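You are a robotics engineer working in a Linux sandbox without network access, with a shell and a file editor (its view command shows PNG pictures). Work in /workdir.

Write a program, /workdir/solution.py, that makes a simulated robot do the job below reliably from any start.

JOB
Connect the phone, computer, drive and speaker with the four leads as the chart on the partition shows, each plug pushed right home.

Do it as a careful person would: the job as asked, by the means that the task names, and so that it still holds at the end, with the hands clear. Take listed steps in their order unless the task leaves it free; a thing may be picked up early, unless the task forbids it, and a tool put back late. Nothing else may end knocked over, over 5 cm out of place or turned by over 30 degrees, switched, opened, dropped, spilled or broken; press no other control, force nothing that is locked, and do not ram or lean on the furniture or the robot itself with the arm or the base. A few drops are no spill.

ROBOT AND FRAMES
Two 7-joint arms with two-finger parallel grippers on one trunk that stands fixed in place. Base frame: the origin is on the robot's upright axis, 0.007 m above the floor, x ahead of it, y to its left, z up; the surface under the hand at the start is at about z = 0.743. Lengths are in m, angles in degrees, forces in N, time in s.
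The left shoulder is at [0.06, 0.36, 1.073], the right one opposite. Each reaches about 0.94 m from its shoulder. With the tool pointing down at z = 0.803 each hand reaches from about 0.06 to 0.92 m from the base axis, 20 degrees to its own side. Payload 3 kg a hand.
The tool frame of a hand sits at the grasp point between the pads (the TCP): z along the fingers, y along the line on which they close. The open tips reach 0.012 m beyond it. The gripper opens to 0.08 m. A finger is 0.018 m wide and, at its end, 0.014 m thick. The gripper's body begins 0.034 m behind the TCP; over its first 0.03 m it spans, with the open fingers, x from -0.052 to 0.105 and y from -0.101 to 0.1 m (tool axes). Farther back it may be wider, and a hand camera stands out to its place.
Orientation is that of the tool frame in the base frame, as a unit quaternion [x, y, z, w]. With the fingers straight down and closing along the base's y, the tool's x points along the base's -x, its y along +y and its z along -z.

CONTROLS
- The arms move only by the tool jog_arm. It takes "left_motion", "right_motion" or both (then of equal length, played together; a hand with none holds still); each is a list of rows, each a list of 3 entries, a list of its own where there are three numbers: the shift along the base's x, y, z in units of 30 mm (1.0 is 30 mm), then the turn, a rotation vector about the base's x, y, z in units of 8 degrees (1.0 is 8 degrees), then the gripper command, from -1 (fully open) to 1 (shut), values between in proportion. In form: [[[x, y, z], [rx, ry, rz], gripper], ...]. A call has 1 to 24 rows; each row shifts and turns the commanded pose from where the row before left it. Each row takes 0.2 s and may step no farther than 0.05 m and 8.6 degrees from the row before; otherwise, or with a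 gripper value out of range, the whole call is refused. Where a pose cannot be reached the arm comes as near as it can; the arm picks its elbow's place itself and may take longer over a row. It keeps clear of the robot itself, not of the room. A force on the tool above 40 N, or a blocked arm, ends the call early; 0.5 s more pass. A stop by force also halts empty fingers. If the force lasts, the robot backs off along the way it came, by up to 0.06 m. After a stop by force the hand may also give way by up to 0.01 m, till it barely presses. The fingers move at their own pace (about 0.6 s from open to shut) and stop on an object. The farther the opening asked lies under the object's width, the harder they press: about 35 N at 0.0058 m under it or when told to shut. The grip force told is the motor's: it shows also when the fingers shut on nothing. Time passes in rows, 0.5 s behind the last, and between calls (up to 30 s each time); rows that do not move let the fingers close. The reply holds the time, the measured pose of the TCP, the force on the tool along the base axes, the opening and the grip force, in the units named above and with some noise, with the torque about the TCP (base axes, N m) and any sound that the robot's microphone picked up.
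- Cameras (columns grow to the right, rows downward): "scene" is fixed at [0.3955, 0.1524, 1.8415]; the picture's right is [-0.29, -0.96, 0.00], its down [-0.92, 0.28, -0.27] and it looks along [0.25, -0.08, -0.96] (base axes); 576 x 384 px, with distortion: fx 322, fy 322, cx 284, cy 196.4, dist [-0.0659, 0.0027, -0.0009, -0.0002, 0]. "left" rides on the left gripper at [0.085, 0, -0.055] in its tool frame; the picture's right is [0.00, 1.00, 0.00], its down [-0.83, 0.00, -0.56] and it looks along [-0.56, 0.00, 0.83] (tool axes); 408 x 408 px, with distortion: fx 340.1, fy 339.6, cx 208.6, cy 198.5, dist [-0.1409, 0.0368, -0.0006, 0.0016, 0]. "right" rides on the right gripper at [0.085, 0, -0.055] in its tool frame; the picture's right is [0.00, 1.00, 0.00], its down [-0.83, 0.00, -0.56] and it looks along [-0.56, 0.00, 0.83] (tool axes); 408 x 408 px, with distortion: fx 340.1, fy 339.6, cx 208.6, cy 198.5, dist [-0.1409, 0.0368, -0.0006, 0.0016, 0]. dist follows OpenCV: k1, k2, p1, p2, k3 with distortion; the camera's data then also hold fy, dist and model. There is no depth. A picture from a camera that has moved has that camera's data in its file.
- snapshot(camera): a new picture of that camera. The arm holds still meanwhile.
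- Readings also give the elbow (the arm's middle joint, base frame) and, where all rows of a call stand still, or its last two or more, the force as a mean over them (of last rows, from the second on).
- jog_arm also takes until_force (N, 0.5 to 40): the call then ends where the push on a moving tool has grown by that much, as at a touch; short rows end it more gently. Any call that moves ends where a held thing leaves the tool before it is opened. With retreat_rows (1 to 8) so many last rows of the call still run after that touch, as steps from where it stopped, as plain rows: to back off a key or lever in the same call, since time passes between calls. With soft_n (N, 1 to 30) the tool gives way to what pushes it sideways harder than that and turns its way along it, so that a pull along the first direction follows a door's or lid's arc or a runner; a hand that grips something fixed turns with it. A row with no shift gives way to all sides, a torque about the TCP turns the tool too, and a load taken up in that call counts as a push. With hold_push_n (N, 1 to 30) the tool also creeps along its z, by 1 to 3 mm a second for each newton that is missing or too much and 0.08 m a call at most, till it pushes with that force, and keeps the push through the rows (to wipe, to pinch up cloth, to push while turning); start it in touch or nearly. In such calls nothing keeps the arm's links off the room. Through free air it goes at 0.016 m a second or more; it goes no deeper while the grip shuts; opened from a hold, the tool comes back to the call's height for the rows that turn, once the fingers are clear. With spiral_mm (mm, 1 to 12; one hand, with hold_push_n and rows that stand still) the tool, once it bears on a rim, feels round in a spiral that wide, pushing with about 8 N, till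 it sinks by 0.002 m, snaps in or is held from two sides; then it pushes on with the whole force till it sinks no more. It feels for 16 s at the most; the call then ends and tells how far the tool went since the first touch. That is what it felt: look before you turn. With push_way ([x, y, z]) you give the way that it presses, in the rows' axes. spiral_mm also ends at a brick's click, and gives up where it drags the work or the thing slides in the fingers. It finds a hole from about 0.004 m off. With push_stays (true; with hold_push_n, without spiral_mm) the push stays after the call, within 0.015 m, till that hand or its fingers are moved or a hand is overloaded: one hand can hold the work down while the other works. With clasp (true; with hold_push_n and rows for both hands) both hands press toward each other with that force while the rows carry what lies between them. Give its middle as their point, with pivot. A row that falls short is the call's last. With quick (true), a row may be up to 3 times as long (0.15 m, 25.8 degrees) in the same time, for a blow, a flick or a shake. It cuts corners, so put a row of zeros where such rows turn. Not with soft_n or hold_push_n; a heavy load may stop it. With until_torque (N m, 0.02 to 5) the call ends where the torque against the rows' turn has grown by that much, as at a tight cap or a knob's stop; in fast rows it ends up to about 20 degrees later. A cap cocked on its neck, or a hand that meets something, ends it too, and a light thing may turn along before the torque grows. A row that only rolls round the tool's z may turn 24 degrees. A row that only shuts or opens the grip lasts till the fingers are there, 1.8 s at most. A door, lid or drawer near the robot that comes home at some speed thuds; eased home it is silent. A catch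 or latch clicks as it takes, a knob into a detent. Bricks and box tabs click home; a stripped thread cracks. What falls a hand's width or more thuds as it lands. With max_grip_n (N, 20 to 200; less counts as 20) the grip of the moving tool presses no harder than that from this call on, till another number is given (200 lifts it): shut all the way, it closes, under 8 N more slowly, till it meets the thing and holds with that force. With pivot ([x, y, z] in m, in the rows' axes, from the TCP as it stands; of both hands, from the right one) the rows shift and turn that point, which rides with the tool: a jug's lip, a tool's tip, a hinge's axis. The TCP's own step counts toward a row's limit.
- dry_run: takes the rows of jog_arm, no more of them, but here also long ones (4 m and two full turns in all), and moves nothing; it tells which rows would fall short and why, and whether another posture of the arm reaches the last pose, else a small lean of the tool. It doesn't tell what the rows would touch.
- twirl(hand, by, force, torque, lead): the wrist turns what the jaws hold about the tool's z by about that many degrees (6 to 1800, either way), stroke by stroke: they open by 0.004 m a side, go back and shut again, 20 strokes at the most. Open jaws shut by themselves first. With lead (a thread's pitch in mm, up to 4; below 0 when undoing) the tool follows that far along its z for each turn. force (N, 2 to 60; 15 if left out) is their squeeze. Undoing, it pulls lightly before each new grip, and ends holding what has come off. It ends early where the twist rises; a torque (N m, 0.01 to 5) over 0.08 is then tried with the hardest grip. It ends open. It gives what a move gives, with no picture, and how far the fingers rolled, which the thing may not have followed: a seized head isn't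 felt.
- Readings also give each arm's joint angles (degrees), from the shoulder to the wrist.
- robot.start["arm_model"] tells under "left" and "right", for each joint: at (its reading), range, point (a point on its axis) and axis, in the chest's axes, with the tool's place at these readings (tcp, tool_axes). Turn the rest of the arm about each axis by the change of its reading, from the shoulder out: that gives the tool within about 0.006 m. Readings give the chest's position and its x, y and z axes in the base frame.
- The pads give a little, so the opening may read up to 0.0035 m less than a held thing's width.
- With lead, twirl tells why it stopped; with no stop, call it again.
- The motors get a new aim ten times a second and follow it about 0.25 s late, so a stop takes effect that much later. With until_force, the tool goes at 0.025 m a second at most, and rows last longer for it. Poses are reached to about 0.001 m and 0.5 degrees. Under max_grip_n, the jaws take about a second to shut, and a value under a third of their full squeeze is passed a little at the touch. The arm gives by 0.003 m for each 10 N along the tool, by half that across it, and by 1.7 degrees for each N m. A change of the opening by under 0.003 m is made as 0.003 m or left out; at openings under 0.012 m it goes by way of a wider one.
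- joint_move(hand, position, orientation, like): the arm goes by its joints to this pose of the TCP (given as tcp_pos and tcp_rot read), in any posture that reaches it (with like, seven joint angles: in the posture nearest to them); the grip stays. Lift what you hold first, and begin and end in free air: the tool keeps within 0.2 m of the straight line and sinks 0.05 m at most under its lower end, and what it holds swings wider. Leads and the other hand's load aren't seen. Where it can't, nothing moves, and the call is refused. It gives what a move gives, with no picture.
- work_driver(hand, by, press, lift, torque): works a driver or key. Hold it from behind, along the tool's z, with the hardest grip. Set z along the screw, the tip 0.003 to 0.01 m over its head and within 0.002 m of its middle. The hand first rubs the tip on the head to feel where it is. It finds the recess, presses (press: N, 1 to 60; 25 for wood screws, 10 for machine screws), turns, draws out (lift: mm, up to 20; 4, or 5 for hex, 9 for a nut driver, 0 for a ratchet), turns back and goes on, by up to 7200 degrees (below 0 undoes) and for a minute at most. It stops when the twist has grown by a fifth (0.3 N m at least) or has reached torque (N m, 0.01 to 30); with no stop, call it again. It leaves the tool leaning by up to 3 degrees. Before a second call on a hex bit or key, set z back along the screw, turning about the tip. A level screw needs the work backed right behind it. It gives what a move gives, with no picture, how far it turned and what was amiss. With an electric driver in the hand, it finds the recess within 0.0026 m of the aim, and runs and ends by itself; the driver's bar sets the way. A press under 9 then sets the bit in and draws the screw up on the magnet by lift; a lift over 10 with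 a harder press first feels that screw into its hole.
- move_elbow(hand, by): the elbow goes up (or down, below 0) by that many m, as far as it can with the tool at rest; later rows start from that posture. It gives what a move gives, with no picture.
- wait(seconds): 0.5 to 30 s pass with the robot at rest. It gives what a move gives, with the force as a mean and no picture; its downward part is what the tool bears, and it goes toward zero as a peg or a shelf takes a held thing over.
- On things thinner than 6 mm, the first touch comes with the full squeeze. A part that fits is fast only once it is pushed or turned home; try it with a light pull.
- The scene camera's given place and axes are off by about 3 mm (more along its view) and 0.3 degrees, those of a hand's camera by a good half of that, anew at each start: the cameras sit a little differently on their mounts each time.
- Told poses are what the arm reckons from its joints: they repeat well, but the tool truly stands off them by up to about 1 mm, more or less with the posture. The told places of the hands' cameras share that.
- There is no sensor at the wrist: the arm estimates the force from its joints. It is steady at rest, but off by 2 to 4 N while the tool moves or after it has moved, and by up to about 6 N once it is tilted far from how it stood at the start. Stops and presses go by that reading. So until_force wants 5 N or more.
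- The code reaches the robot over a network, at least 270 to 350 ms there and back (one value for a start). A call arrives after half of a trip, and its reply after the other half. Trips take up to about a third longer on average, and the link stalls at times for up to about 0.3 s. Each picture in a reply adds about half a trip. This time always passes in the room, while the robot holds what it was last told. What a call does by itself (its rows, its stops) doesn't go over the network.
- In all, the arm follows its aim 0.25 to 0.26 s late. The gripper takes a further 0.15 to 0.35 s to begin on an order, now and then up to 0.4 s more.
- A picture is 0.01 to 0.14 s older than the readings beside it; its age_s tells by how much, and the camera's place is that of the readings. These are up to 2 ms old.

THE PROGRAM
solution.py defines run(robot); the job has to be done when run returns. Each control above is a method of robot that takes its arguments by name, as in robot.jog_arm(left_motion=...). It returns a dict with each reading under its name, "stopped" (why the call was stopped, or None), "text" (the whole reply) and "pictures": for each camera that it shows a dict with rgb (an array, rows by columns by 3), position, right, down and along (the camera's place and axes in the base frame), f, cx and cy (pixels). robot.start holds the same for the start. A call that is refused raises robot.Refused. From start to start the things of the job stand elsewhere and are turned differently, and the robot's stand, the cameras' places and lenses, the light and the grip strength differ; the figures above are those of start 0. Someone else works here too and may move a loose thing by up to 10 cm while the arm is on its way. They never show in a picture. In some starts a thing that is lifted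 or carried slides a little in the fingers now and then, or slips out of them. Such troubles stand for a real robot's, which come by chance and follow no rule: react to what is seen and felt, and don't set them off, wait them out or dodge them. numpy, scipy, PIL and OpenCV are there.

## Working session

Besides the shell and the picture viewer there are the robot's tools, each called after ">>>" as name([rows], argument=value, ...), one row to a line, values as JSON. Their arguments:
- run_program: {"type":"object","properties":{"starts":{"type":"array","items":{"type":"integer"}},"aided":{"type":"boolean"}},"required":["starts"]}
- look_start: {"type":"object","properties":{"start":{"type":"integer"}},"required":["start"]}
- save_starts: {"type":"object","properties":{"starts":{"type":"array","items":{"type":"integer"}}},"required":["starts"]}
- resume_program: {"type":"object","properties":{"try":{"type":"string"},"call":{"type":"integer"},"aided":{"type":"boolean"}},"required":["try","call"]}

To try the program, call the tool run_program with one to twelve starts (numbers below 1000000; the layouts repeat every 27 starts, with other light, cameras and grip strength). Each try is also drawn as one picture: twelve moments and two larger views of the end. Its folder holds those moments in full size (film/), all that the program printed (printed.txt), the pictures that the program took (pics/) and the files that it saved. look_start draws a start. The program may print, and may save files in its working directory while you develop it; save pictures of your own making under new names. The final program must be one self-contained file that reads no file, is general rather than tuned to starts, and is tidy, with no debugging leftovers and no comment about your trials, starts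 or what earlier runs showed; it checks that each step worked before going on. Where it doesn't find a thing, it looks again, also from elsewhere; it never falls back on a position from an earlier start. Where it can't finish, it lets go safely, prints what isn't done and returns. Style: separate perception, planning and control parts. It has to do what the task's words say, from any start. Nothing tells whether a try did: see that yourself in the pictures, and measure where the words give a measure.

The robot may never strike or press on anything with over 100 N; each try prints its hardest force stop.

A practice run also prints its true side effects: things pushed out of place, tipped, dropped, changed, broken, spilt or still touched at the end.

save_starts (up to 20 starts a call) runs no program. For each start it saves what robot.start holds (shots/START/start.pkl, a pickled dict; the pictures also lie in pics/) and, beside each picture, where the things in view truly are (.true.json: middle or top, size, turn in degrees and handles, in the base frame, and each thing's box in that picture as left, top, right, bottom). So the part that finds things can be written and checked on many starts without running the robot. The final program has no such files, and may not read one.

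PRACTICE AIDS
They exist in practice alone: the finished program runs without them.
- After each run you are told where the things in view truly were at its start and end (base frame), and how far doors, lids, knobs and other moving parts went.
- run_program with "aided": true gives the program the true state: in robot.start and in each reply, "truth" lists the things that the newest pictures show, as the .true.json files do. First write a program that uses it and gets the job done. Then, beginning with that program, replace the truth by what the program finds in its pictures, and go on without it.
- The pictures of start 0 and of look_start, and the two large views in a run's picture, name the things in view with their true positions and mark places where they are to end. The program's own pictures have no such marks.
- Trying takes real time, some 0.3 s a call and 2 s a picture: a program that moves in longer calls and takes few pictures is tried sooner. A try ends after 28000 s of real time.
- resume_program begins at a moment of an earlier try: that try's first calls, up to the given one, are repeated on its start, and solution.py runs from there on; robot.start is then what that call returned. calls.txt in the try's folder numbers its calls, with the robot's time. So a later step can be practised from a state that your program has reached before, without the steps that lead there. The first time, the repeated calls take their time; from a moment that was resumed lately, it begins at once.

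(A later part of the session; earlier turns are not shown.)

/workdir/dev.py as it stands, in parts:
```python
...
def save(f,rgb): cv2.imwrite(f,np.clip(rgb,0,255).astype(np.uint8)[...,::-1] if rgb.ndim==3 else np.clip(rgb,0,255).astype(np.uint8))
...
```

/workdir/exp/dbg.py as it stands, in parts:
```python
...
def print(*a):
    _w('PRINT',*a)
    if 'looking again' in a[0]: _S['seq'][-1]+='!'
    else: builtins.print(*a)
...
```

>>> run_program(starts=[553,554,555,556,557,558,559,560,561,562,563,564], aided=false)

```text
start 553: the program ran to its end; ended at 839 s after 383 calls; force stops 0; side effects: none; picture: runs/044_start553/film.png
truly, at the start (base frame, m): yellow lead middle [0.565, 0.146, 0.764]; yellow plug middle [0.64, 0.323, 0.764], turned -28.0 degrees; yellow plug middle [0.483, -0.026, 0.764], turned 147.0 degrees; green lead middle [0.549, 0.06, 0.761]; green plug middle [0.478, 0.237, 0.763], turned 15.0 degrees; green plug middle [0.607, -0.121, 0.763], turned -172.0 degrees; blue lead middle [0.589, 0.228, 0.762]; blue plug middle [0.571, 0.399, 0.766], turned 39.0 degrees; blue plug middle [0.614, 0.059, 0.765], turned -133.0 degrees; red lead middle [0.652, 0.055, 0.761]; red plug middle [0.658, 0.241, 0.763], turned -2.0 degrees; red plug middle [0.654, -0.12, 0.763], turned -178.0 degrees; ink cartridge middle [0.577, -0.232, 0.794], turned -89.0 degrees; ink cartridge middle [0.575, -0.271, 0.794], turned 91.0 degrees; ink cartridge middle [0.579, -0.309, 0.794], turned -89.0 degrees; ink cartridge middle [0.576, -0.348, 0.794], turned 91.0 degrees
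truly, at the end (base frame, m): yellow lead middle [0.564, 0.305, 0.772]; yellow plug middle [0.667, 0.347, 0.785], turned -89.0 degrees; yellow plug middle [0.669, 0.269, 0.785], turned -89.0 degrees; green lead middle [0.576, -0.084, 0.772]; green plug middle [0.673, -0.007, 0.785], turned -89.0 degrees; green plug middle [0.676, -0.166, 0.785], turned -89.0 degrees; blue lead middle [0.575, 0.165, 0.773]; blue plug middle [0.669, 0.199, 0.786], turned -89.0 degrees; blue plug middle [0.671, 0.113, 0.785], turned -88.0 degrees; red lead middle [0.579, -0.015, 0.773]; red plug middle [0.67, 0.071, 0.785], turned -89.0 degrees; red plug middle [0.673, -0.079, 0.785], turned -88.0 degrees; ink cartridge middle [0.577, -0.232, 0.794], turned -89.0 degrees; ink cartridge middle [0.575, -0.271, 0.794], turned 91.0 degrees; ink cartridge middle [0.579, -0.309, 0.794], turned -89.0 degrees; ink cartridge middle [0.576, -0.348, 0.794], turned 91.0 degrees
truly, parts that move: printer cover turns from 0 (shut) to 125 (open) degrees: 120 at the start, 120 to 120 on the way, 120 at the end

start 554: the program ran to its end; ended at 1136 s after 496 calls; force stops 0; side effects: none; picture: runs/044_start554/film.png
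truly, at the start (base frame, m): yellow lead middle [0.47, 0.214, 0.758]; yellow plug middle [0.526, 0.386, 0.761], turned -34.0 degrees; yellow plug middle [0.533, 0.068, 0.761], turned -111.0 degrees; green lead middle [0.623, 0.082, 0.758]; green plug middle [0.575, 0.262, 0.76], turned -4.0 degrees; green plug middle [0.626, -0.1, 0.76], turned 162.0 degrees; blue lead middle [0.639, 0.239, 0.76]; blue plug middle [0.64, 0.412, 0.761], turned 13.0 degrees; blue plug middle [0.692, 0.081, 0.762], turned -143.0 degrees; red lead middle [0.661, 0.071, 0.76]; red plug middle [0.627, 0.256, 0.76], turned -2.0 degrees; red plug middle [0.717, -0.107, 0.76], turned -154.0 degrees; ink cartridge middle [0.634, -0.203, 0.788], turned -88.0 degrees; ink cartridge middle [0.632, -0.239, 0.788], turned 92.0 degrees; ink cartridge middle [0.636, -0.274, 0.788], turned -88.0 degrees; ink cartridge middle [0.635, -0.309, 0.788], turned 92.0 degrees
truly, at the end (base frame, m): yellow lead middle [0.61, 0.339, 0.768]; yellow plug middle [0.713, 0.382, 0.782], turned -88.0 degrees; yellow plug middle [0.716, 0.304, 0.782], turned -88.0 degrees; green lead middle [0.632, -0.051, 0.769]; green plug middle [0.726, 0.028, 0.782], turned -88.0 degrees; green plug middle [0.732, -0.131, 0.782], turned -87.0 degrees; blue lead middle [0.632, 0.197, 0.769]; blue plug middle [0.718, 0.234, 0.782], turned -88.0 degrees; blue plug middle [0.721, 0.148, 0.782], turned -89.0 degrees; red lead middle [0.633, 0.022, 0.779]; red plug middle [0.721, 0.106, 0.782], turned -88.0 degrees; red plug middle [0.727, -0.044, 0.782], turned -88.0 degrees; ink cartridge middle [0.634, -0.203, 0.788], turned -88.0 degrees; ink cartridge middle [0.632, -0.239, 0.788], turned 92.0 degrees; ink cartridge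 middle [0.636, -0.274, 0.788], turned -88.0 degrees; ink cartridge middle [0.635, -0.309, 0.788], turned 92.0 degrees

start 555: the program ran to its end; ended at 903 s after 398 calls; force stops 0; side effects: none; picture: runs/044_start555/film.png
truly, at the start (base frame, m): yellow lead middle [0.508, 0.13, 0.755]; yellow plug middle [0.515, 0.313, 0.758], turned -1.0 degrees; yellow plug middle [0.41, -0.018, 0.758], turned 123.0 degrees; green lead middle [0.578, 0.121, 0.755]; green plug middle [0.559, 0.309, 0.757], turned -18.0 degrees; green plug middle [0.597, -0.07, 0.757], turned -177.0 degrees; blue lead middle [0.684, 0.317, 0.755]; blue plug middle [0.626, 0.495, 0.758], turned 34.0 degrees; blue plug middle [0.7, 0.128, 0.758], turned -172.0 degrees; red lead middle [0.658, 0.144, 0.754]; red plug middle [0.645, 0.331, 0.757], turned -12.0 degrees; red plug middle [0.692, -0.043, 0.757], turned -169.0 degrees; ink cartridge middle [0.64, -0.117, 0.786], turned -84.0 degrees; ink cartridge middle [0.641, -0.155, 0.786], turned 96.0 degrees; ink cartridge middle [0.648, -0.192, 0.786], turned -84.0 degrees; cartridge holder middle [0.644, -0.173, 0.761], turned -84.0 degrees
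truly, at the end (base frame, m): yellow lead middle [0.582, 0.416, 0.765]; yellow plug middle [0.68, 0.469, 0.779], turned -86.0 degrees; yellow plug middle [0.689, 0.391, 0.778], turned -84.0 degrees; green lead middle [0.627, 0.024, 0.767]; green plug middle [0.717, 0.117, 0.779], turned -84.0 degrees; green plug middle [0.733, -0.042, 0.779], turned -84.0 degrees; blue lead middle [0.603, 0.267, 0.766]; blue plug middle [0.697, 0.322, 0.779], turned -85.0 degrees; blue plug middle [0.706, 0.236, 0.779], turned -84.0 degrees; red lead middle [0.621, 0.1, 0.765]; red plug middle [0.708, 0.194, 0.779], turned -84.0 degrees; red plug middle [0.722, 0.044, 0.778], turned -83.0 degrees; ink cartridge middle [0.64, -0.117, 0.786], turned -84.0 degrees; ink cartridge middle [0.641, -0.155, 0.786], turned 96.0 degrees; ink cartridge middle [0.648, -0.192, 0.786], turned -84.0 degrees; cartridge holder middle [0.644, -0.173, 0.761], turned -84.0 degrees
blue lead: the fingers didn't get down; looking again

start 556: the program ran to its end; ended at 895 s after 383 calls; force stops 0; side effects: none; picture: runs/044_start556/film.png
truly, at the start (base frame, m): yellow lead middle [0.57, 0.144, 0.746]; yellow plug middle [0.515, 0.322, 0.748], turned 31.0 degrees; yellow plug middle [0.538, -0.037, 0.748], turned 155.0 degrees; green lead middle [0.584, 0.055, 0.745]; green plug middle [0.486, 0.212, 0.747], turned 31.0 degrees; green plug middle [0.597, -0.117, 0.747], turned 160.0 degrees; blue lead middle [0.639, 0.182, 0.745]; blue plug middle [0.638, 0.365, 0.748], turned -19.0 degrees; blue plug middle [0.715, 0.009, 0.749], turned -146.0 degrees; red lead middle [0.689, 0.055, 0.745]; red plug middle [0.7, 0.245, 0.747], turned -2.0 degrees; red plug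 middle [0.682, -0.134, 0.747], turned 179.0 degrees; ink cartridge middle [0.643, -0.233, 0.773], turned -88.0 degrees; ink cartridge middle [0.641, -0.268, 0.773], turned 92.0 degrees; ink cartridge middle [0.645, -0.301, 0.773], turned -88.0 degrees; cartridge holder middle [0.643, -0.284, 0.751], turned -88.0 degrees
truly, at the end (base frame, m): yellow lead middle [0.618, 0.307, 0.756]; yellow plug middle [0.72, 0.354, 0.769], turned -88.0 degrees; yellow plug middle [0.723, 0.276, 0.77], turned -88.0 degrees; green lead middle [0.64, -0.076, 0.756]; green plug middle [0.734, 0.0, 0.769], turned -88.0 degrees; green plug middle [0.741, -0.159, 0.769], turned -88.0 degrees; blue lead middle [0.626, 0.158, 0.757]; blue plug middle [0.726, 0.206, 0.769], turned -88.0 degrees; blue plug middle [0.729, 0.12, 0.769], turned -87.0 degrees; red lead middle [0.64, -0.014, 0.756]; red plug middle [0.729, 0.078, 0.77], turned -88.0 degrees; red plug middle [0.735, -0.072, 0.769], turned -87.0 degrees; ink cartridge middle [0.643, -0.233, 0.773], turned -88.0 degrees; ink cartridge middle [0.641, -0.268, 0.773], turned 92.0 degrees; ink cartridge middle [0.645, -0.301, 0.773], turned -88.0 degrees; cartridge holder middle [0.643, -0.284, 0.751], turned -88.0 degrees
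truly, parts that move: end desk cable flap turns from 0 (shut) to 95 (open) degrees: -0 at the start, -0 to -0 on the way, -0 at the end; printer cover turns from 0 (shut) to 125 (open) degrees: 122.6 at the start, 122.6 to 122.6 on the way, 122.6 at the end

start 557: the program ran to its end; ended at 1205 s after 581 calls; force stops 2, the hardest at 40 N; side effects: none; picture: runs/044_start557/film.png
truly, at the start (base frame, m): yellow lead middle [0.554, 0.066, 0.759]; yellow plug middle [0.609, 0.247, 0.762], turned -6.0 degrees; yellow plug middle [0.476, -0.109, 0.762], turned 168.0 degrees; green lead middle [0.65, 0.023, 0.759]; green plug middle [0.693, 0.211, 0.761], turned -9.0 degrees; green plug middle [0.613, -0.166, 0.761], turned 161.0 degrees; blue lead middle [0.764, 0.14, 0.76]; blue plug middle [0.702, 0.317, 0.762], turned 31.0 degrees; blue plug middle [0.757, -0.047, 0.762], turned 163.0 degrees; red lead middle [0.697, -0.02, 0.758]; red plug middle [0.736, 0.165, 0.761], turned -3.0 degrees; red plug middle [0.651, -0.203, 0.761], turned 170.0 degrees; ink cartridge middle [0.667, -0.287, 0.787], turned -91.0 degrees; ink cartridge middle [0.663, -0.321, 0.787], turned 89.0 degrees; ink cartridge middle [0.665, -0.355, 0.787], turned -91.0 degrees; cartridge holder middle [0.664, -0.338, 0.764], turned -91.0 degrees
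truly, at the end (base frame, m): yellow lead middle [0.677, 0.261, 0.769]; yellow plug middle [0.782, 0.295, 0.783], turned -92.0 degrees; yellow plug middle [0.78, 0.216, 0.783], turned -90.0 degrees; green lead middle [0.673, -0.134, 0.77]; green plug middle [0.773, -0.059, 0.783], turned -91.0 degrees; green plug middle [0.769, -0.218, 0.783], turned -91.0 degrees; blue lead middle [0.675, 0.114, 0.772]; blue plug middle [0.778, 0.147, 0.782], turned 88.0 degrees; blue plug middle [0.776, 0.061, 0.783], turned 88.0 degrees; red lead middle [0.675, -0.058, 0.769]; red plug middle [0.773, 0.019, 0.783], turned -93.0 degrees; red plug middle [0.77, -0.131, 0.783], turned -91.0 degrees; ink cartridge middle [0.667, -0.287, 0.787], turned -91.0 degrees; ink cartridge middle [0.663, -0.321, 0.787], turned 89.0 degrees; ink cartridge middle [0.665, -0.355, 0.787], turned -91.0 degrees; cartridge holder middle [0.664, -0.338, 0.764], turned -91.0 degrees
blue lead: the plug didn't go home; looking again
blue lead: there is no room for the hand; looking again

start 558: the program ran to its end; ended at 912 s after 400 calls; force stops 0; side effects: none; picture: runs/044_start558/film.png
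truly, at the start (base frame, m): yellow lead middle [0.511, 0.054, 0.763]; yellow plug middle [0.572, 0.228, 0.766], turned -39.0 degrees; yellow plug middle [0.504, -0.135, 0.766], turned 171.0 degrees; green lead middle [0.644, -0.052, 0.763]; green plug middle [0.568, 0.12, 0.765], turned 4.0 degrees; green plug middle [0.697, -0.23, 0.765], turned -174.0 degrees; blue lead middle [0.646, 0.19, 0.763]; blue plug middle [0.653, 0.382, 0.766], turned -2.0 degrees; blue plug middle [0.639, -0.003, 0.766], turned 178.0 degrees; red lead middle [0.687, 0.032, 0.764]; red plug middle [0.677, 0.214, 0.765], turned 11.0 degrees; red plug middle [0.613, -0.132, 0.765], turned 136.0 degrees; ink cartridge middle [0.629, -0.227, 0.792], turned -90.0 degrees; ink cartridge middle [0.626, -0.263, 0.792], turned 90.0 degrees; ink cartridge middle [0.629, -0.298, 0.792], turned -90.0 degrees; ink cartridge middle [0.627, -0.333, 0.792], turned 90.0 degrees
truly, at the end (base frame, m): yellow lead middle [0.622, 0.318, 0.773]; yellow plug middle [0.726, 0.356, 0.787], turned -90.0 degrees; yellow plug middle [0.726, 0.278, 0.787], turned -91.0 degrees; green lead middle [0.63, -0.079, 0.773]; green plug middle [0.729, 0.001, 0.786], turned -89.0 degrees; green plug middle [0.73, -0.158, 0.787], turned -90.0 degrees; blue lead middle [0.631, 0.139, 0.774]; blue plug middle [0.727, 0.208, 0.787], turned -91.0 degrees; blue plug middle [0.727, 0.121, 0.787], turned -89.0 degrees; red lead middle [0.631, 0.011, 0.773]; red plug middle [0.725, 0.081, 0.787], turned -93.0 degrees; red plug middle [0.726, -0.071, 0.786], turned -88.0 degrees; ink cartridge middle [0.629, -0.227, 0.792], turned -90.0 degrees; ink cartridge middle [0.626, -0.263, 0.792], turned 90.0 degrees; ink cartridge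 middle [0.629, -0.298, 0.792], turned -90.0 degrees; ink cartridge middle [0.627, -0.333, 0.792], turned 90.0 degrees

start 559: the program ran to its end; ended at 1330 s after 639 calls; force stops 0; side effects: none; picture: runs/044_start559/film.png
truly, at the start (base frame, m): yellow lead middle [0.518, 0.082, 0.756]; yellow plug middle [0.509, 0.27, 0.759], turned 19.0 degrees; yellow plug middle [0.528, -0.107, 0.759], turned -177.0 degrees; green lead middle [0.642, 0.143, 0.758]; green plug middle [0.638, 0.328, 0.758], turned -8.0 degrees; green plug middle [0.6, -0.021, 0.758], turned 128.0 degrees; blue lead middle [0.634, 0.152, 0.757]; blue plug middle [0.596, 0.336, 0.759], turned -3.0 degrees; blue plug middle [0.684, -0.033, 0.759], turned -178.0 degrees; red lead middle [0.658, 0.073, 0.755]; red plug middle [0.682, 0.262, 0.758], turned -7.0 degrees; red plug middle [0.633, -0.116, 0.758], turned 173.0 degrees; ink cartridge middle [0.627, -0.212, 0.787], turned -88.0 degrees; ink cartridge middle [0.625, -0.25, 0.787], turned 92.0 degrees; ink cartridge middle [0.629, -0.287, 0.787], turned -88.0 degrees; cartridge holder middle [0.627, -0.269, 0.762], turned -88.0 degrees
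truly, at the end (base frame, m): yellow lead middle [0.607, 0.332, 0.766]; yellow plug middle [0.709, 0.369, 0.78], turned -88.0 degrees; yellow plug middle [0.712, 0.291, 0.78], turned -88.0 degrees; green lead middle [0.633, -0.083, 0.767]; green plug middle [0.72, 0.015, 0.78], turned -88.0 degrees; green plug middle [0.726, -0.143, 0.78], turned -88.0 degrees; blue lead middle [0.614, 0.173, 0.766]; blue plug middle [0.714, 0.221, 0.78], turned -89.0 degrees; blue plug middle [0.716, 0.135, 0.779], turned -88.0 degrees; red lead middle [0.623, 0.011, 0.766]; red plug middle [0.716, 0.094, 0.78], turned -88.0 degrees; red plug middle [0.721, -0.056, 0.78], turned -88.0 degrees; ink cartridge middle [0.627, -0.212, 0.787], turned -88.0 degrees; ink cartridge middle [0.625, -0.25, 0.787], turned 92.0 degrees; ink cartridge middle [0.629, -0.287, 0.787], turned -88.0 degrees; cartridge holder middle [0.627, -0.269, 0.762], turned -88.0 degrees
green lead: the plug didn't go home; looking again
green lead: the plug didn't go home; looking again
green lead: the plug didn't go home; looking again

start 560: the program ran to its end; ended at 794 s after 359 calls; force stops 0; side effects: none; picture: runs/044_start560/film.png
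truly, at the start (base frame, m): yellow lead middle [0.568, 0.18, 0.746]; yellow plug middle [0.505, 0.338, 0.748], turned 55.0 degrees; yellow plug middle [0.529, -0.002, 0.747], turned 158.0 degrees; green lead middle [0.601, 0.157, 0.744]; green plug middle [0.65, 0.339, 0.746], turned -27.0 degrees; green plug middle [0.596, -0.03, 0.746], turned -166.0 degrees; blue lead middle [0.581, 0.181, 0.744]; blue plug middle [0.585, 0.372, 0.747], turned -6.0 degrees; blue plug middle [0.633, 0.014, 0.748], turned -116.0 degrees; red lead middle [0.711, 0.086, 0.745]; red plug middle [0.657, 0.259, 0.746], turned 33.0 degrees; red plug middle [0.674, -0.091, 0.746], turned 145.0 degrees; ink cartridge middle [0.639, -0.204, 0.774], turned -87.0 degrees; ink cartridge middle [0.638, -0.24, 0.774], turned 93.0 degrees; ink cartridge middle [0.643, -0.276, 0.774], turned -87.0 degrees; cartridge holder middle [0.64, -0.258, 0.75], turned -87.0 degrees
truly, at the end (base frame, m): yellow lead middle [0.606, 0.338, 0.754]; yellow plug middle [0.708, 0.381, 0.768], turned -87.0 degrees; yellow plug middle [0.712, 0.304, 0.768], turned -87.0 degrees; green lead middle [0.634, -0.052, 0.755]; green plug middle [0.728, 0.028, 0.768], turned -86.0 degrees; green plug middle [0.736, -0.131, 0.768], turned -87.0 degrees; blue lead middle [0.615, 0.194, 0.755]; blue plug middle [0.716, 0.234, 0.768], turned -87.0 degrees; blue plug middle [0.721, 0.148, 0.768], turned -87.0 degrees; red lead middle [0.628, 0.02, 0.754]; red plug middle [0.721, 0.106, 0.768], turned -87.0 degrees; red plug middle [0.729, -0.044, 0.767], turned -87.0 degrees; ink cartridge middle [0.639, -0.204, 0.774], turned -87.0 degrees; ink cartridge middle [0.638, -0.24, 0.774], turned 93.0 degrees; ink cartridge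 middle [0.643, -0.276, 0.774], turned -87.0 degrees; cartridge holder middle [0.64, -0.258, 0.75], turned -87.0 degrees

start 561: the program ran to its end; ended at 858 s after 357 calls; force stops 0; side effects: none; picture: runs/044_start561/film.png
truly, at the start (base frame, m): yellow lead middle [0.651, 0.218, 0.757]; yellow plug middle [0.695, 0.404, 0.759], turned -11.0 degrees; yellow plug middle [0.587, 0.048, 0.76], turned 174.0 degrees; green lead middle [0.635, 0.037, 0.757]; green plug middle [0.591, 0.207, 0.758], turned 52.0 degrees; green plug middle [0.618, -0.152, 0.758], turned 168.0 degrees; blue lead middle [0.66, 0.166, 0.757]; blue plug middle [0.62, 0.353, 0.759], turned 18.0 degrees; blue plug middle [0.66, -0.024, 0.759], turned 170.0 degrees; red lead middle [0.72, 0.067, 0.756]; red plug middle [0.705, 0.25, 0.758], turned -13.0 degrees; red plug middle [0.68, -0.112, 0.758], turned 149.0 degrees; ink cartridge middle [0.643, -0.234, 0.789], turned -91.0 degrees; ink cartridge middle [0.639, -0.273, 0.789], turned 89.0 degrees; ink cartridge middle [0.641, -0.312, 0.789], turned -91.0 degrees; ink cartridge middle [0.637, -0.351, 0.789], turned 89.0 degrees
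truly, at the end (base frame, m): yellow lead middle [0.654, 0.313, 0.766]; yellow plug middle [0.756, 0.34, 0.78], turned -92.0 degrees; yellow plug middle [0.755, 0.262, 0.78], turned -92.0 degrees; green lead middle [0.652, -0.083, 0.766]; green plug middle [0.749, -0.014, 0.78], turned -91.0 degrees; green plug middle [0.745, -0.173, 0.78], turned -91.0 degrees; blue lead middle [0.65, 0.153, 0.767]; blue plug middle [0.752, 0.192, 0.78], turned -92.0 degrees; blue plug middle [0.751, 0.106, 0.78], turned -92.0 degrees; red lead middle [0.654, -0.027, 0.768]; red plug middle [0.748, 0.064, 0.78], turned -92.0 degrees; red plug middle [0.745, -0.086, 0.779], turned -91.0 degrees; ink cartridge middle [0.643, -0.234, 0.789], turned -91.0 degrees; ink cartridge middle [0.639, -0.273, 0.789], turned 89.0 degrees; ink cartridge middle [0.641, -0.312, 0.789], turned -91.0 degrees; ink cartridge middle [0.637, -0.351, 0.789], turned 89.0 degrees
red lead: the hand met something or lost its hold; looking again

start 562: the program ran to its end; ended at 1037 s after 450 calls; force stops 0; side effects: none; picture: runs/044_start562/film.png
truly, at the start (base frame, m): yellow lead middle [0.522, 0.163, 0.759]; yellow plug middle [0.483, 0.351, 0.761], turned 15.0 degrees; yellow plug middle [0.524, -0.028, 0.762], turned 172.0 degrees; green lead middle [0.539, 0.046, 0.758]; green plug middle [0.48, 0.229, 0.76], turned 25.0 degrees; green plug middle [0.572, -0.144, 0.76], turned -171.0 degrees; blue lead middle [0.688, 0.112, 0.758]; blue plug middle [0.663, 0.294, 0.761], turned 28.0 degrees; blue plug middle [0.663, -0.072, 0.761], turned -168.0 degrees; red lead middle [0.646, 0.05, 0.758]; red plug middle [0.644, 0.23, 0.76], turned 17.0 degrees; red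 plug middle [0.593, -0.126, 0.76], turned 155.0 degrees; ink cartridge middle [0.631, -0.228, 0.786], turned -87.0 degrees; ink cartridge middle [0.63, -0.262, 0.786], turned 93.0 degrees; ink cartridge middle [0.634, -0.295, 0.786], turned -87.0 degrees; cartridge holder middle [0.632, -0.279, 0.764], turned -87.0 degrees
truly, at the end (base frame, m): yellow lead middle [0.606, 0.319, 0.767]; yellow plug middle [0.705, 0.361, 0.782], turned -88.0 degrees; yellow plug middle [0.708, 0.282, 0.782], turned -87.0 degrees; green lead middle [0.626, -0.074, 0.77]; green plug middle [0.721, 0.007, 0.782], turned -87.0 degrees; green plug middle [0.728, -0.152, 0.782], turned -87.0 degrees; blue lead middle [0.613, 0.164, 0.769]; blue plug middle [0.712, 0.213, 0.782], turned -88.0 degrees; blue plug middle [0.715, 0.127, 0.783], turned -88.0 degrees; red lead middle [0.623, -0.003, 0.769]; red plug middle [0.715, 0.084, 0.783], turned -86.0 degrees; red plug middle [0.723, -0.065, 0.782], turned -87.0 degrees; ink cartridge middle [0.631, -0.228, 0.786], turned -87.0 degrees; ink cartridge middle [0.63, -0.262, 0.786], turned 93.0 degrees; ink cartridge middle [0.634, -0.295, 0.786], turned -87.0 degrees; cartridge holder middle [0.632, -0.279, 0.764], turned -87.0 degrees

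start 563: the program ran to its end; ended at 1101 s after 475 calls; force stops 0; side effects: none; picture: runs/044_start563/film.png
truly, at the start (base frame, m): yellow lead middle [0.53, 0.108, 0.757]; yellow plug middle [0.575, 0.294, 0.76], turned -26.0 degrees; yellow plug middle [0.501, -0.078, 0.76], turned -167.0 degrees; green lead middle [0.553, 0.0, 0.757]; green plug middle [0.599, 0.187, 0.759], turned -14.0 degrees; green plug middle [0.507, -0.188, 0.759], turned 166.0 degrees; blue lead middle [0.672, 0.071, 0.758]; blue plug middle [0.68, 0.26, 0.76], turned 8.0 degrees; blue plug middle [0.678, -0.111, 0.76], turned -165.0 degrees; red lead middle [0.647, -0.032, 0.758]; red plug middle [0.725, 0.135, 0.759], turned 1.0 degrees; red plug middle [0.599, -0.212, 0.759], turned 175.0 degrees; ink cartridge middle [0.602, -0.303, 0.785], turned -96.0 degrees; ink cartridge middle [0.596, -0.336, 0.785], turned 84.0 degrees; ink cartridge middle [0.595, -0.369, 0.785], turned -96.0 degrees; cartridge holder middle [0.595, -0.352, 0.762], turned -96.0 degrees
truly, at the end (base frame, m): yellow lead middle [0.655, 0.229, 0.77]; yellow plug middle [0.759, 0.27, 0.781], turned 84.0 degrees; yellow plug middle [0.751, 0.192, 0.78], turned 84.0 degrees; green lead middle [0.619, -0.153, 0.767]; green plug middle [0.724, -0.083, 0.781], turned -95.0 degrees; green plug middle [0.71, -0.241, 0.781], turned -96.0 degrees; blue lead middle [0.642, 0.092, 0.77]; blue plug middle [0.745, 0.122, 0.781], turned -96.0 degrees; blue plug middle [0.736, 0.037, 0.781], turned -96.0 degrees; red lead middle [0.629, -0.065, 0.769]; red plug middle [0.73, -0.005, 0.782], turned -96.0 degrees; red plug middle [0.715, -0.154, 0.781], turned -97.0 degrees; ink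 cartridge middle [0.602, -0.303, 0.785], turned -96.0 degrees; ink cartridge middle [0.596, -0.336, 0.785], turned 84.0 degrees; ink cartridge middle [0.595, -0.369, 0.785], turned -96.0 degrees; cartridge holder middle [0.595, -0.352, 0.762], turned -96.0 degrees

start 564: the program ran to its end; ended at 789 s after 343 calls; force stops 0; side effects: none; picture: runs/044_start564/film.png
truly, at the start (base frame, m): yellow lead middle [0.478, 0.2, 0.761]; yellow plug middle [0.443, 0.388, 0.764], turned 9.0 degrees; yellow plug middle [0.477, 0.01, 0.764], turned 176.0 degrees; green lead middle [0.568, 0.068, 0.761]; green plug middle [0.557, 0.258, 0.763], turned 5.0 degrees; green plug middle [0.52, -0.109, 0.763], turned 145.0 degrees; blue lead middle [0.592, 0.236, 0.761]; blue plug middle [0.649, 0.412, 0.764], turned -37.0 degrees; blue plug middle [0.596, 0.045, 0.764], turned -177.0 degrees; red lead middle [0.7, 0.135, 0.761]; red plug middle [0.686, 0.324, 0.763], turned 4.0 degrees; red plug middle [0.662, -0.043, 0.763], turned 137.0 degrees; ink cartridge middle [0.589, -0.201, 0.791], turned -93.0 degrees; ink cartridge middle [0.584, -0.237, 0.791], turned 87.0 degrees; ink cartridge middle [0.585, -0.273, 0.791], turned -93.0 degrees; cartridge holder middle [0.585, -0.255, 0.767], turned -93.0 degrees
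truly, at the end (base frame, m): yellow lead middle [0.611, 0.339, 0.773]; yellow plug middle [0.717, 0.374, 0.785], turned -93.0 degrees; yellow plug middle [0.714, 0.296, 0.786], turned -93.0 degrees; green lead middle [0.598, -0.053, 0.773]; green plug middle [0.701, 0.02, 0.785], turned -93.0 degrees; green plug middle [0.693, -0.138, 0.785], turned -93.0 degrees; blue lead middle [0.607, 0.19, 0.772]; blue plug middle [0.71, 0.226, 0.785], turned -93.0 degrees; blue plug middle [0.706, 0.14, 0.785], turned -93.0 degrees; red lead middle [0.602, 0.017, 0.771]; red plug middle [0.702, 0.098, 0.785], turned -90.0 degrees; red plug middle [0.695, -0.051, 0.785], turned -93.0 degrees; ink cartridge middle [0.589, -0.201, 0.791], turned -93.0 degrees; ink cartridge middle [0.584, -0.237, 0.791], turned 87.0 degrees; ink cartridge middle [0.585, -0.273, 0.791], turned -93.0 degrees; cartridge holder middle [0.585, -0.255, 0.767], turned -93.0 degrees
truly, parts that move: printer cover turns from 0 (shut) to 125 (open) degrees: 114.6 at the start, 114.6 to 114.6 on the way, 114.6 at the end
```

```bash
cd /workdir && ls runs/044_start557 runs/044_start557/film | head -40; cat > chk.py <<'E'
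import numpy as np
# true end places, left to right: yellow, yellow, blue, blue, red, green, red, green
D={553:[(.667,.347,.785),(.669,.269,.785),(.669,.199,.786),(.671,.113,.785),(.67,.071,.785),(.673,-.007,.785),(.673,-.079,.785),(.676,-.166,.785)],
554:[(.713,.382,.782),(.716,.304,.782),(.718,.234,.782),(.721,.148,.782),(.721,.106,.782),(.726,.028,.782),(.727,-.044,.782),(.732,-.131,.782)],
555:[(.68,.469,.779),(.689,.391,.778),(.697,.322,.779),(.706,.236,.779),(.708,.194,.779),(.717,.117,.779),(.722,.044,.778),(.733,-.042,.779)],
556:[(.72,.354,.769),(.723,.276,.77),(.726,.206,.769),(.729,.12,.769),(.729,.078,.77),(.734,0,.769),(.735,-.072,.769),(.741,-.159,.769)],
557:[(.782,.295,.783),(.78,.216,.783),(.778,.147,.782),(.776,.061,.783),(.773,.019,.783),(.773,-.059,.783),(.77,-.131,.783),(.769,-.218,.783)],
558:[(.726,.356,.787),(.726,.278,.787),(.727,.208,.787),(.727,.121,.787),(.725,.081,.787),(.729,.001,.786),(.726,-.071,.786),(.73,-.158,.787)],
559:[(.709,.369,.78),(.712,.291,.78),(.714,.221,.78),(.716,.135,.779),(.716,.094,.78),(.72,.015,.78),(.721,-.056,.78),(.726,-.143,.78)],
560:[(.708,.381,.768),(.712,.304,.768),(.716,.234,.768),(.721,.148,.768),(.721,.106,.768),(.728,.028,.768),(.729,-.044,.767),(.736,-.131,.768)],
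561:[(.756,.34,.78),(.755,.262,.78),(.752,.192,.78),(.751,.106,.78),(.748,.064,.78),(.749,-.014,.78),(.745,-.086,.779),(.745,-.173,.78)],
562:[(.705,.361,.782),(.708,.282,.782),(.712,.213,.782),(.715,.127,.783),(.715,.084,.783),(.721,.007,.782),(.723,-.065,.782),(.728,-.152,.782)],
563:[(.759,.27,.781),(.751,.192,.78),(.745,.122,.781),(.736,.037,.781),(.73,-.005,.782),(.724,-.083,.781),(.715,-.154,.781),(.71,-.241,.781)],
564:[(.717,.374,.785),(.714,.296,.786),(.71,.226,.785),(.706,.14,.785),(.702,.098,.785),(.701,.02,.785),(.695,-.051,.785),(.693,-.138,.785)]}
Y=np.array([.354,.276,.206,.120,.078,0,-.072,-.158]); nose=np.array([13,13,13,13,9,14,9,14])/1000
for k,p in D.items():
    p=np.array(p); m=np.c_[nose/2,Y]; a=p[:,:2]-p[:,:2].mean(0); b=m-m.mean(0)
    t=np.arctan2((b[:,0]*a[:,1]-b[:,1]*a[:,0]).sum(),(a*b).sum()); R=np.array([[np.cos(t),-np.sin(t)],[np.sin(t),np.cos(t)]])
    r=(a@R-b)*1000
    print(k,'depth',np.round(r[:,0],1),'max sideways %.1f'%abs(r[:,1]).max())
E
python3 chk.py; grep -c snap runs/044_start5*/calls.txt; head -c 600 runs/044_start557/calls.txt
```

```text
runs/044_start557:
calls.txt
film
film.png
pics
printed.txt
solution.py

runs/044_start557/film:
00_0s.png
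01_38s.png
02_81s.png
03_124s.png
04_188s.png
05_263s.png
06_408s.png
07_582s.png
08_767s.png
09_900s.png
10_1051s.png
11_1205s.png
553 depth [-0.1  0.6 -0.6 -0.   0.2 -0.6  0.7 -0.2] max sideways 0.9
554 depth [ 0.1  0.3 -0.3 -0.4  0.1 -0.3  0.6 -0.1] max sideways 1.1
555 depth [-1.2 -0.2  0.8  1.1  0.9 -0.5 -0.3 -0.6] max sideways 1.2
556 depth [ 0.1 -0.   0.2 -0.2  0.1 -0.5  0.2  0.2] max sideways 1.1
557 depth [ 0.   0.1 -0.2 -0.   0.1 -0.5  0.9 -0.4] max sideways 0.8
558 depth [ 0.3 -0.2  0.3 -0.3 -0.5  0.5 -0.5  0.4] max sideways 1.5
559 depth [-0.1  0.4  0.2 -0.5  0.2 -0.8  0.5  0.2] max sideways 0.8
560 depth [-0.1 -0.2 -0.   0.3  0.   0.3 -0.1 -0.3] max sideways 1.2
561 depth [-0.1  0.6 -0.8  0.1 -0.   0.2  0.3 -0.3] max sideways 0.9
562 depth [ 0.2 -0.4  0.5 -0.4 -0.3 -0.3  1.  -0.4] max sideways 0.9
563 depth [ 0.1 -0.3  0.6 -0.1  0.1 -0.8 -0.3  0.7] max sideways 0.8
564 depth [-0.3  0.5 -0.2 -0.1 -0.   0.2  0.1 -0.2] max sideways 0.6
runs/044_start553/calls.txt:79
runs/044_start554/calls.txt:113
runs/044_start555/calls.txt:88
runs/044_start556/calls.txt:81
runs/044_start557/calls.txt:118
runs/044_start558/calls.txt:86
runs/044_start559/calls.txt:114
runs/044_start560/calls.txt:78
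runs/044_start561/calls.txt:80
runs/044_start562/calls.txt:92
runs/044_start563/calls.txt:95
runs/044_start564/calls.txt:74
1 2.7 s jog_arm
2 5.4 s jog_arm
3 5.7 s snapshot
4 6.2 s snapshot
5 9.2 s jog_arm
6 12.0 s jog_arm
7 12.3 s snapshot
8 15.1 s jog_arm
9 16.9 s jog_arm
10 17.2 s snapshot
11 17.6 s snapshot
12 24.3 s jog_arm
13 28.3 s jog_arm
14 31.8 s jog_arm
15 32.1 s snapshot
16 33.5 s jog_arm
17 35.6 s jog_arm
18 38.1 s jog_arm
19 39.1 s jog_arm
20 40.5 s jog_arm
21 45.4 s jog_arm
22 47.2 s jog_arm
23 48.6 s jog_arm
24 50.2 s jog_arm
25 55.5 s jog_arm
26 55.9 s snapshot
27 60.6 s jog_arm
28 62.5 s jog_arm
29 62.8 s snapshot
30 63.3 s snapshot
31 70.3 s jog_arm
32 73.9 s jog_arm
33 76.1 s joint_move
34 79.6 
```

View /workdir/runs/044_start557/film.png

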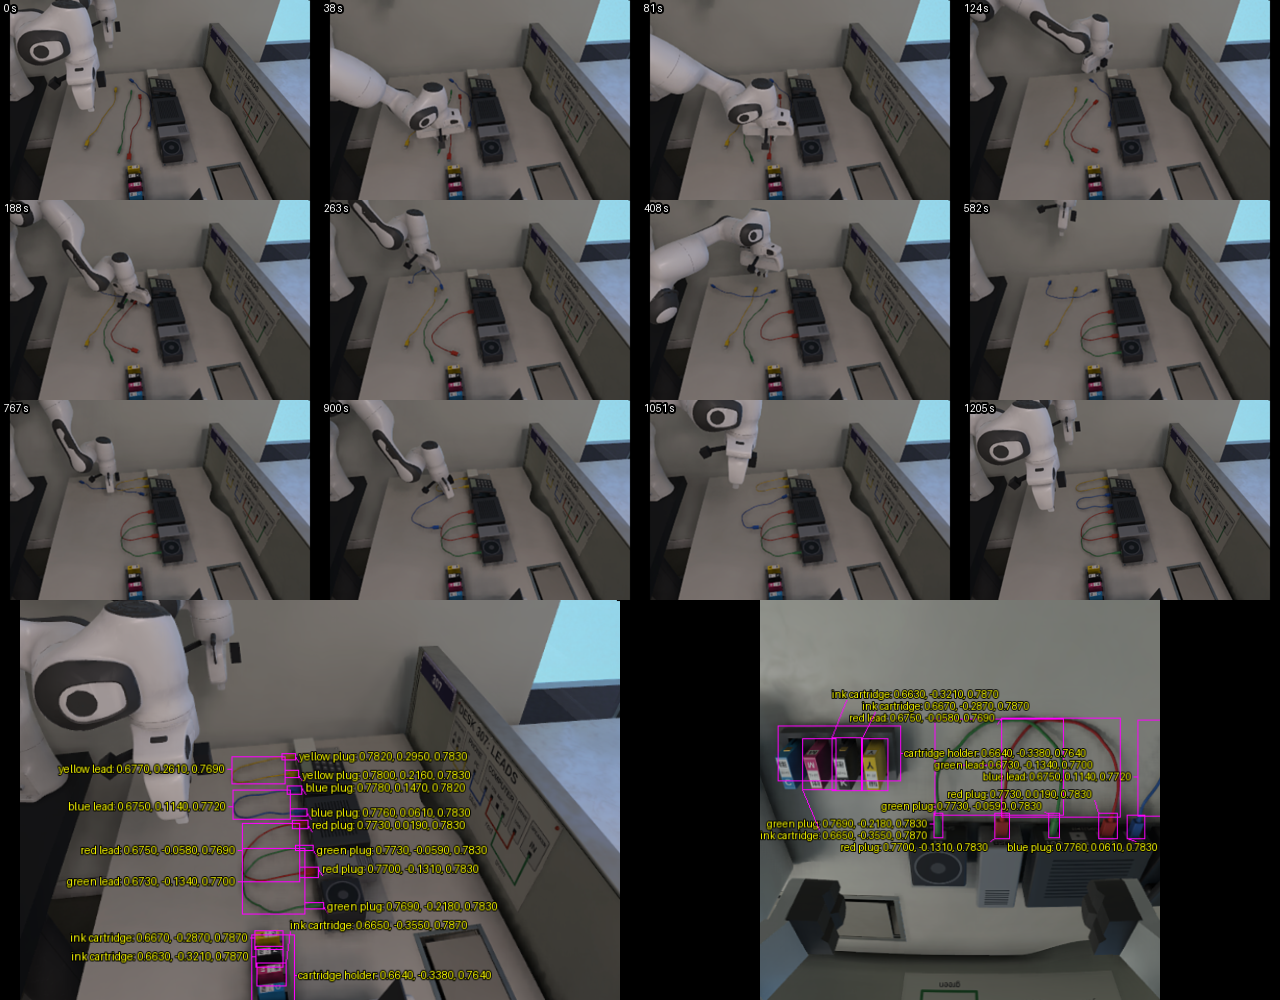

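```bash
cd /workdir && python3 - <<'E'
import glob
from PIL import Image, ImageDraw
rows=[]
for s in (557,563,559):
    f=sorted(glob.glob(f'runs/044_start{s}/pics/*.png'))
    print(s,len(f),f[-4:])
    rows.append(f[-3:])
m=Image.new('RGB',(408*3,408*3))
for i,r in enumerate(rows):
    for j,f in enumerate(r):
        im=Image.open(f).convert('RGB').resize((408,408)); ImageDraw.Draw(im).text((4,4),f[9:],fill=(255,255,0)); m.paste(im,(408*j,408*i))
m.save('tmp/end_044.png')
E
```

```text
557 121 ['runs/044_start557/pics/624_left.png', 'runs/044_start557/pics/626_left.png', 'runs/044_start557/pics/628_left.png', 'runs/044_start557/pics/635_right.png']
563 98 ['runs/044_start563/pics/517_right.png', 'runs/044_start563/pics/521_left.png', 'runs/044_start563/pics/525_right.png', 'runs/044_start563/pics/527_right.png']
559 117 ['runs/044_start559/pics/686_right.png', 'runs/044_start559/pics/690_left.png', 'runs/044_start559/pics/692_left.png', 'runs/044_start559/pics/696_right.png']
```

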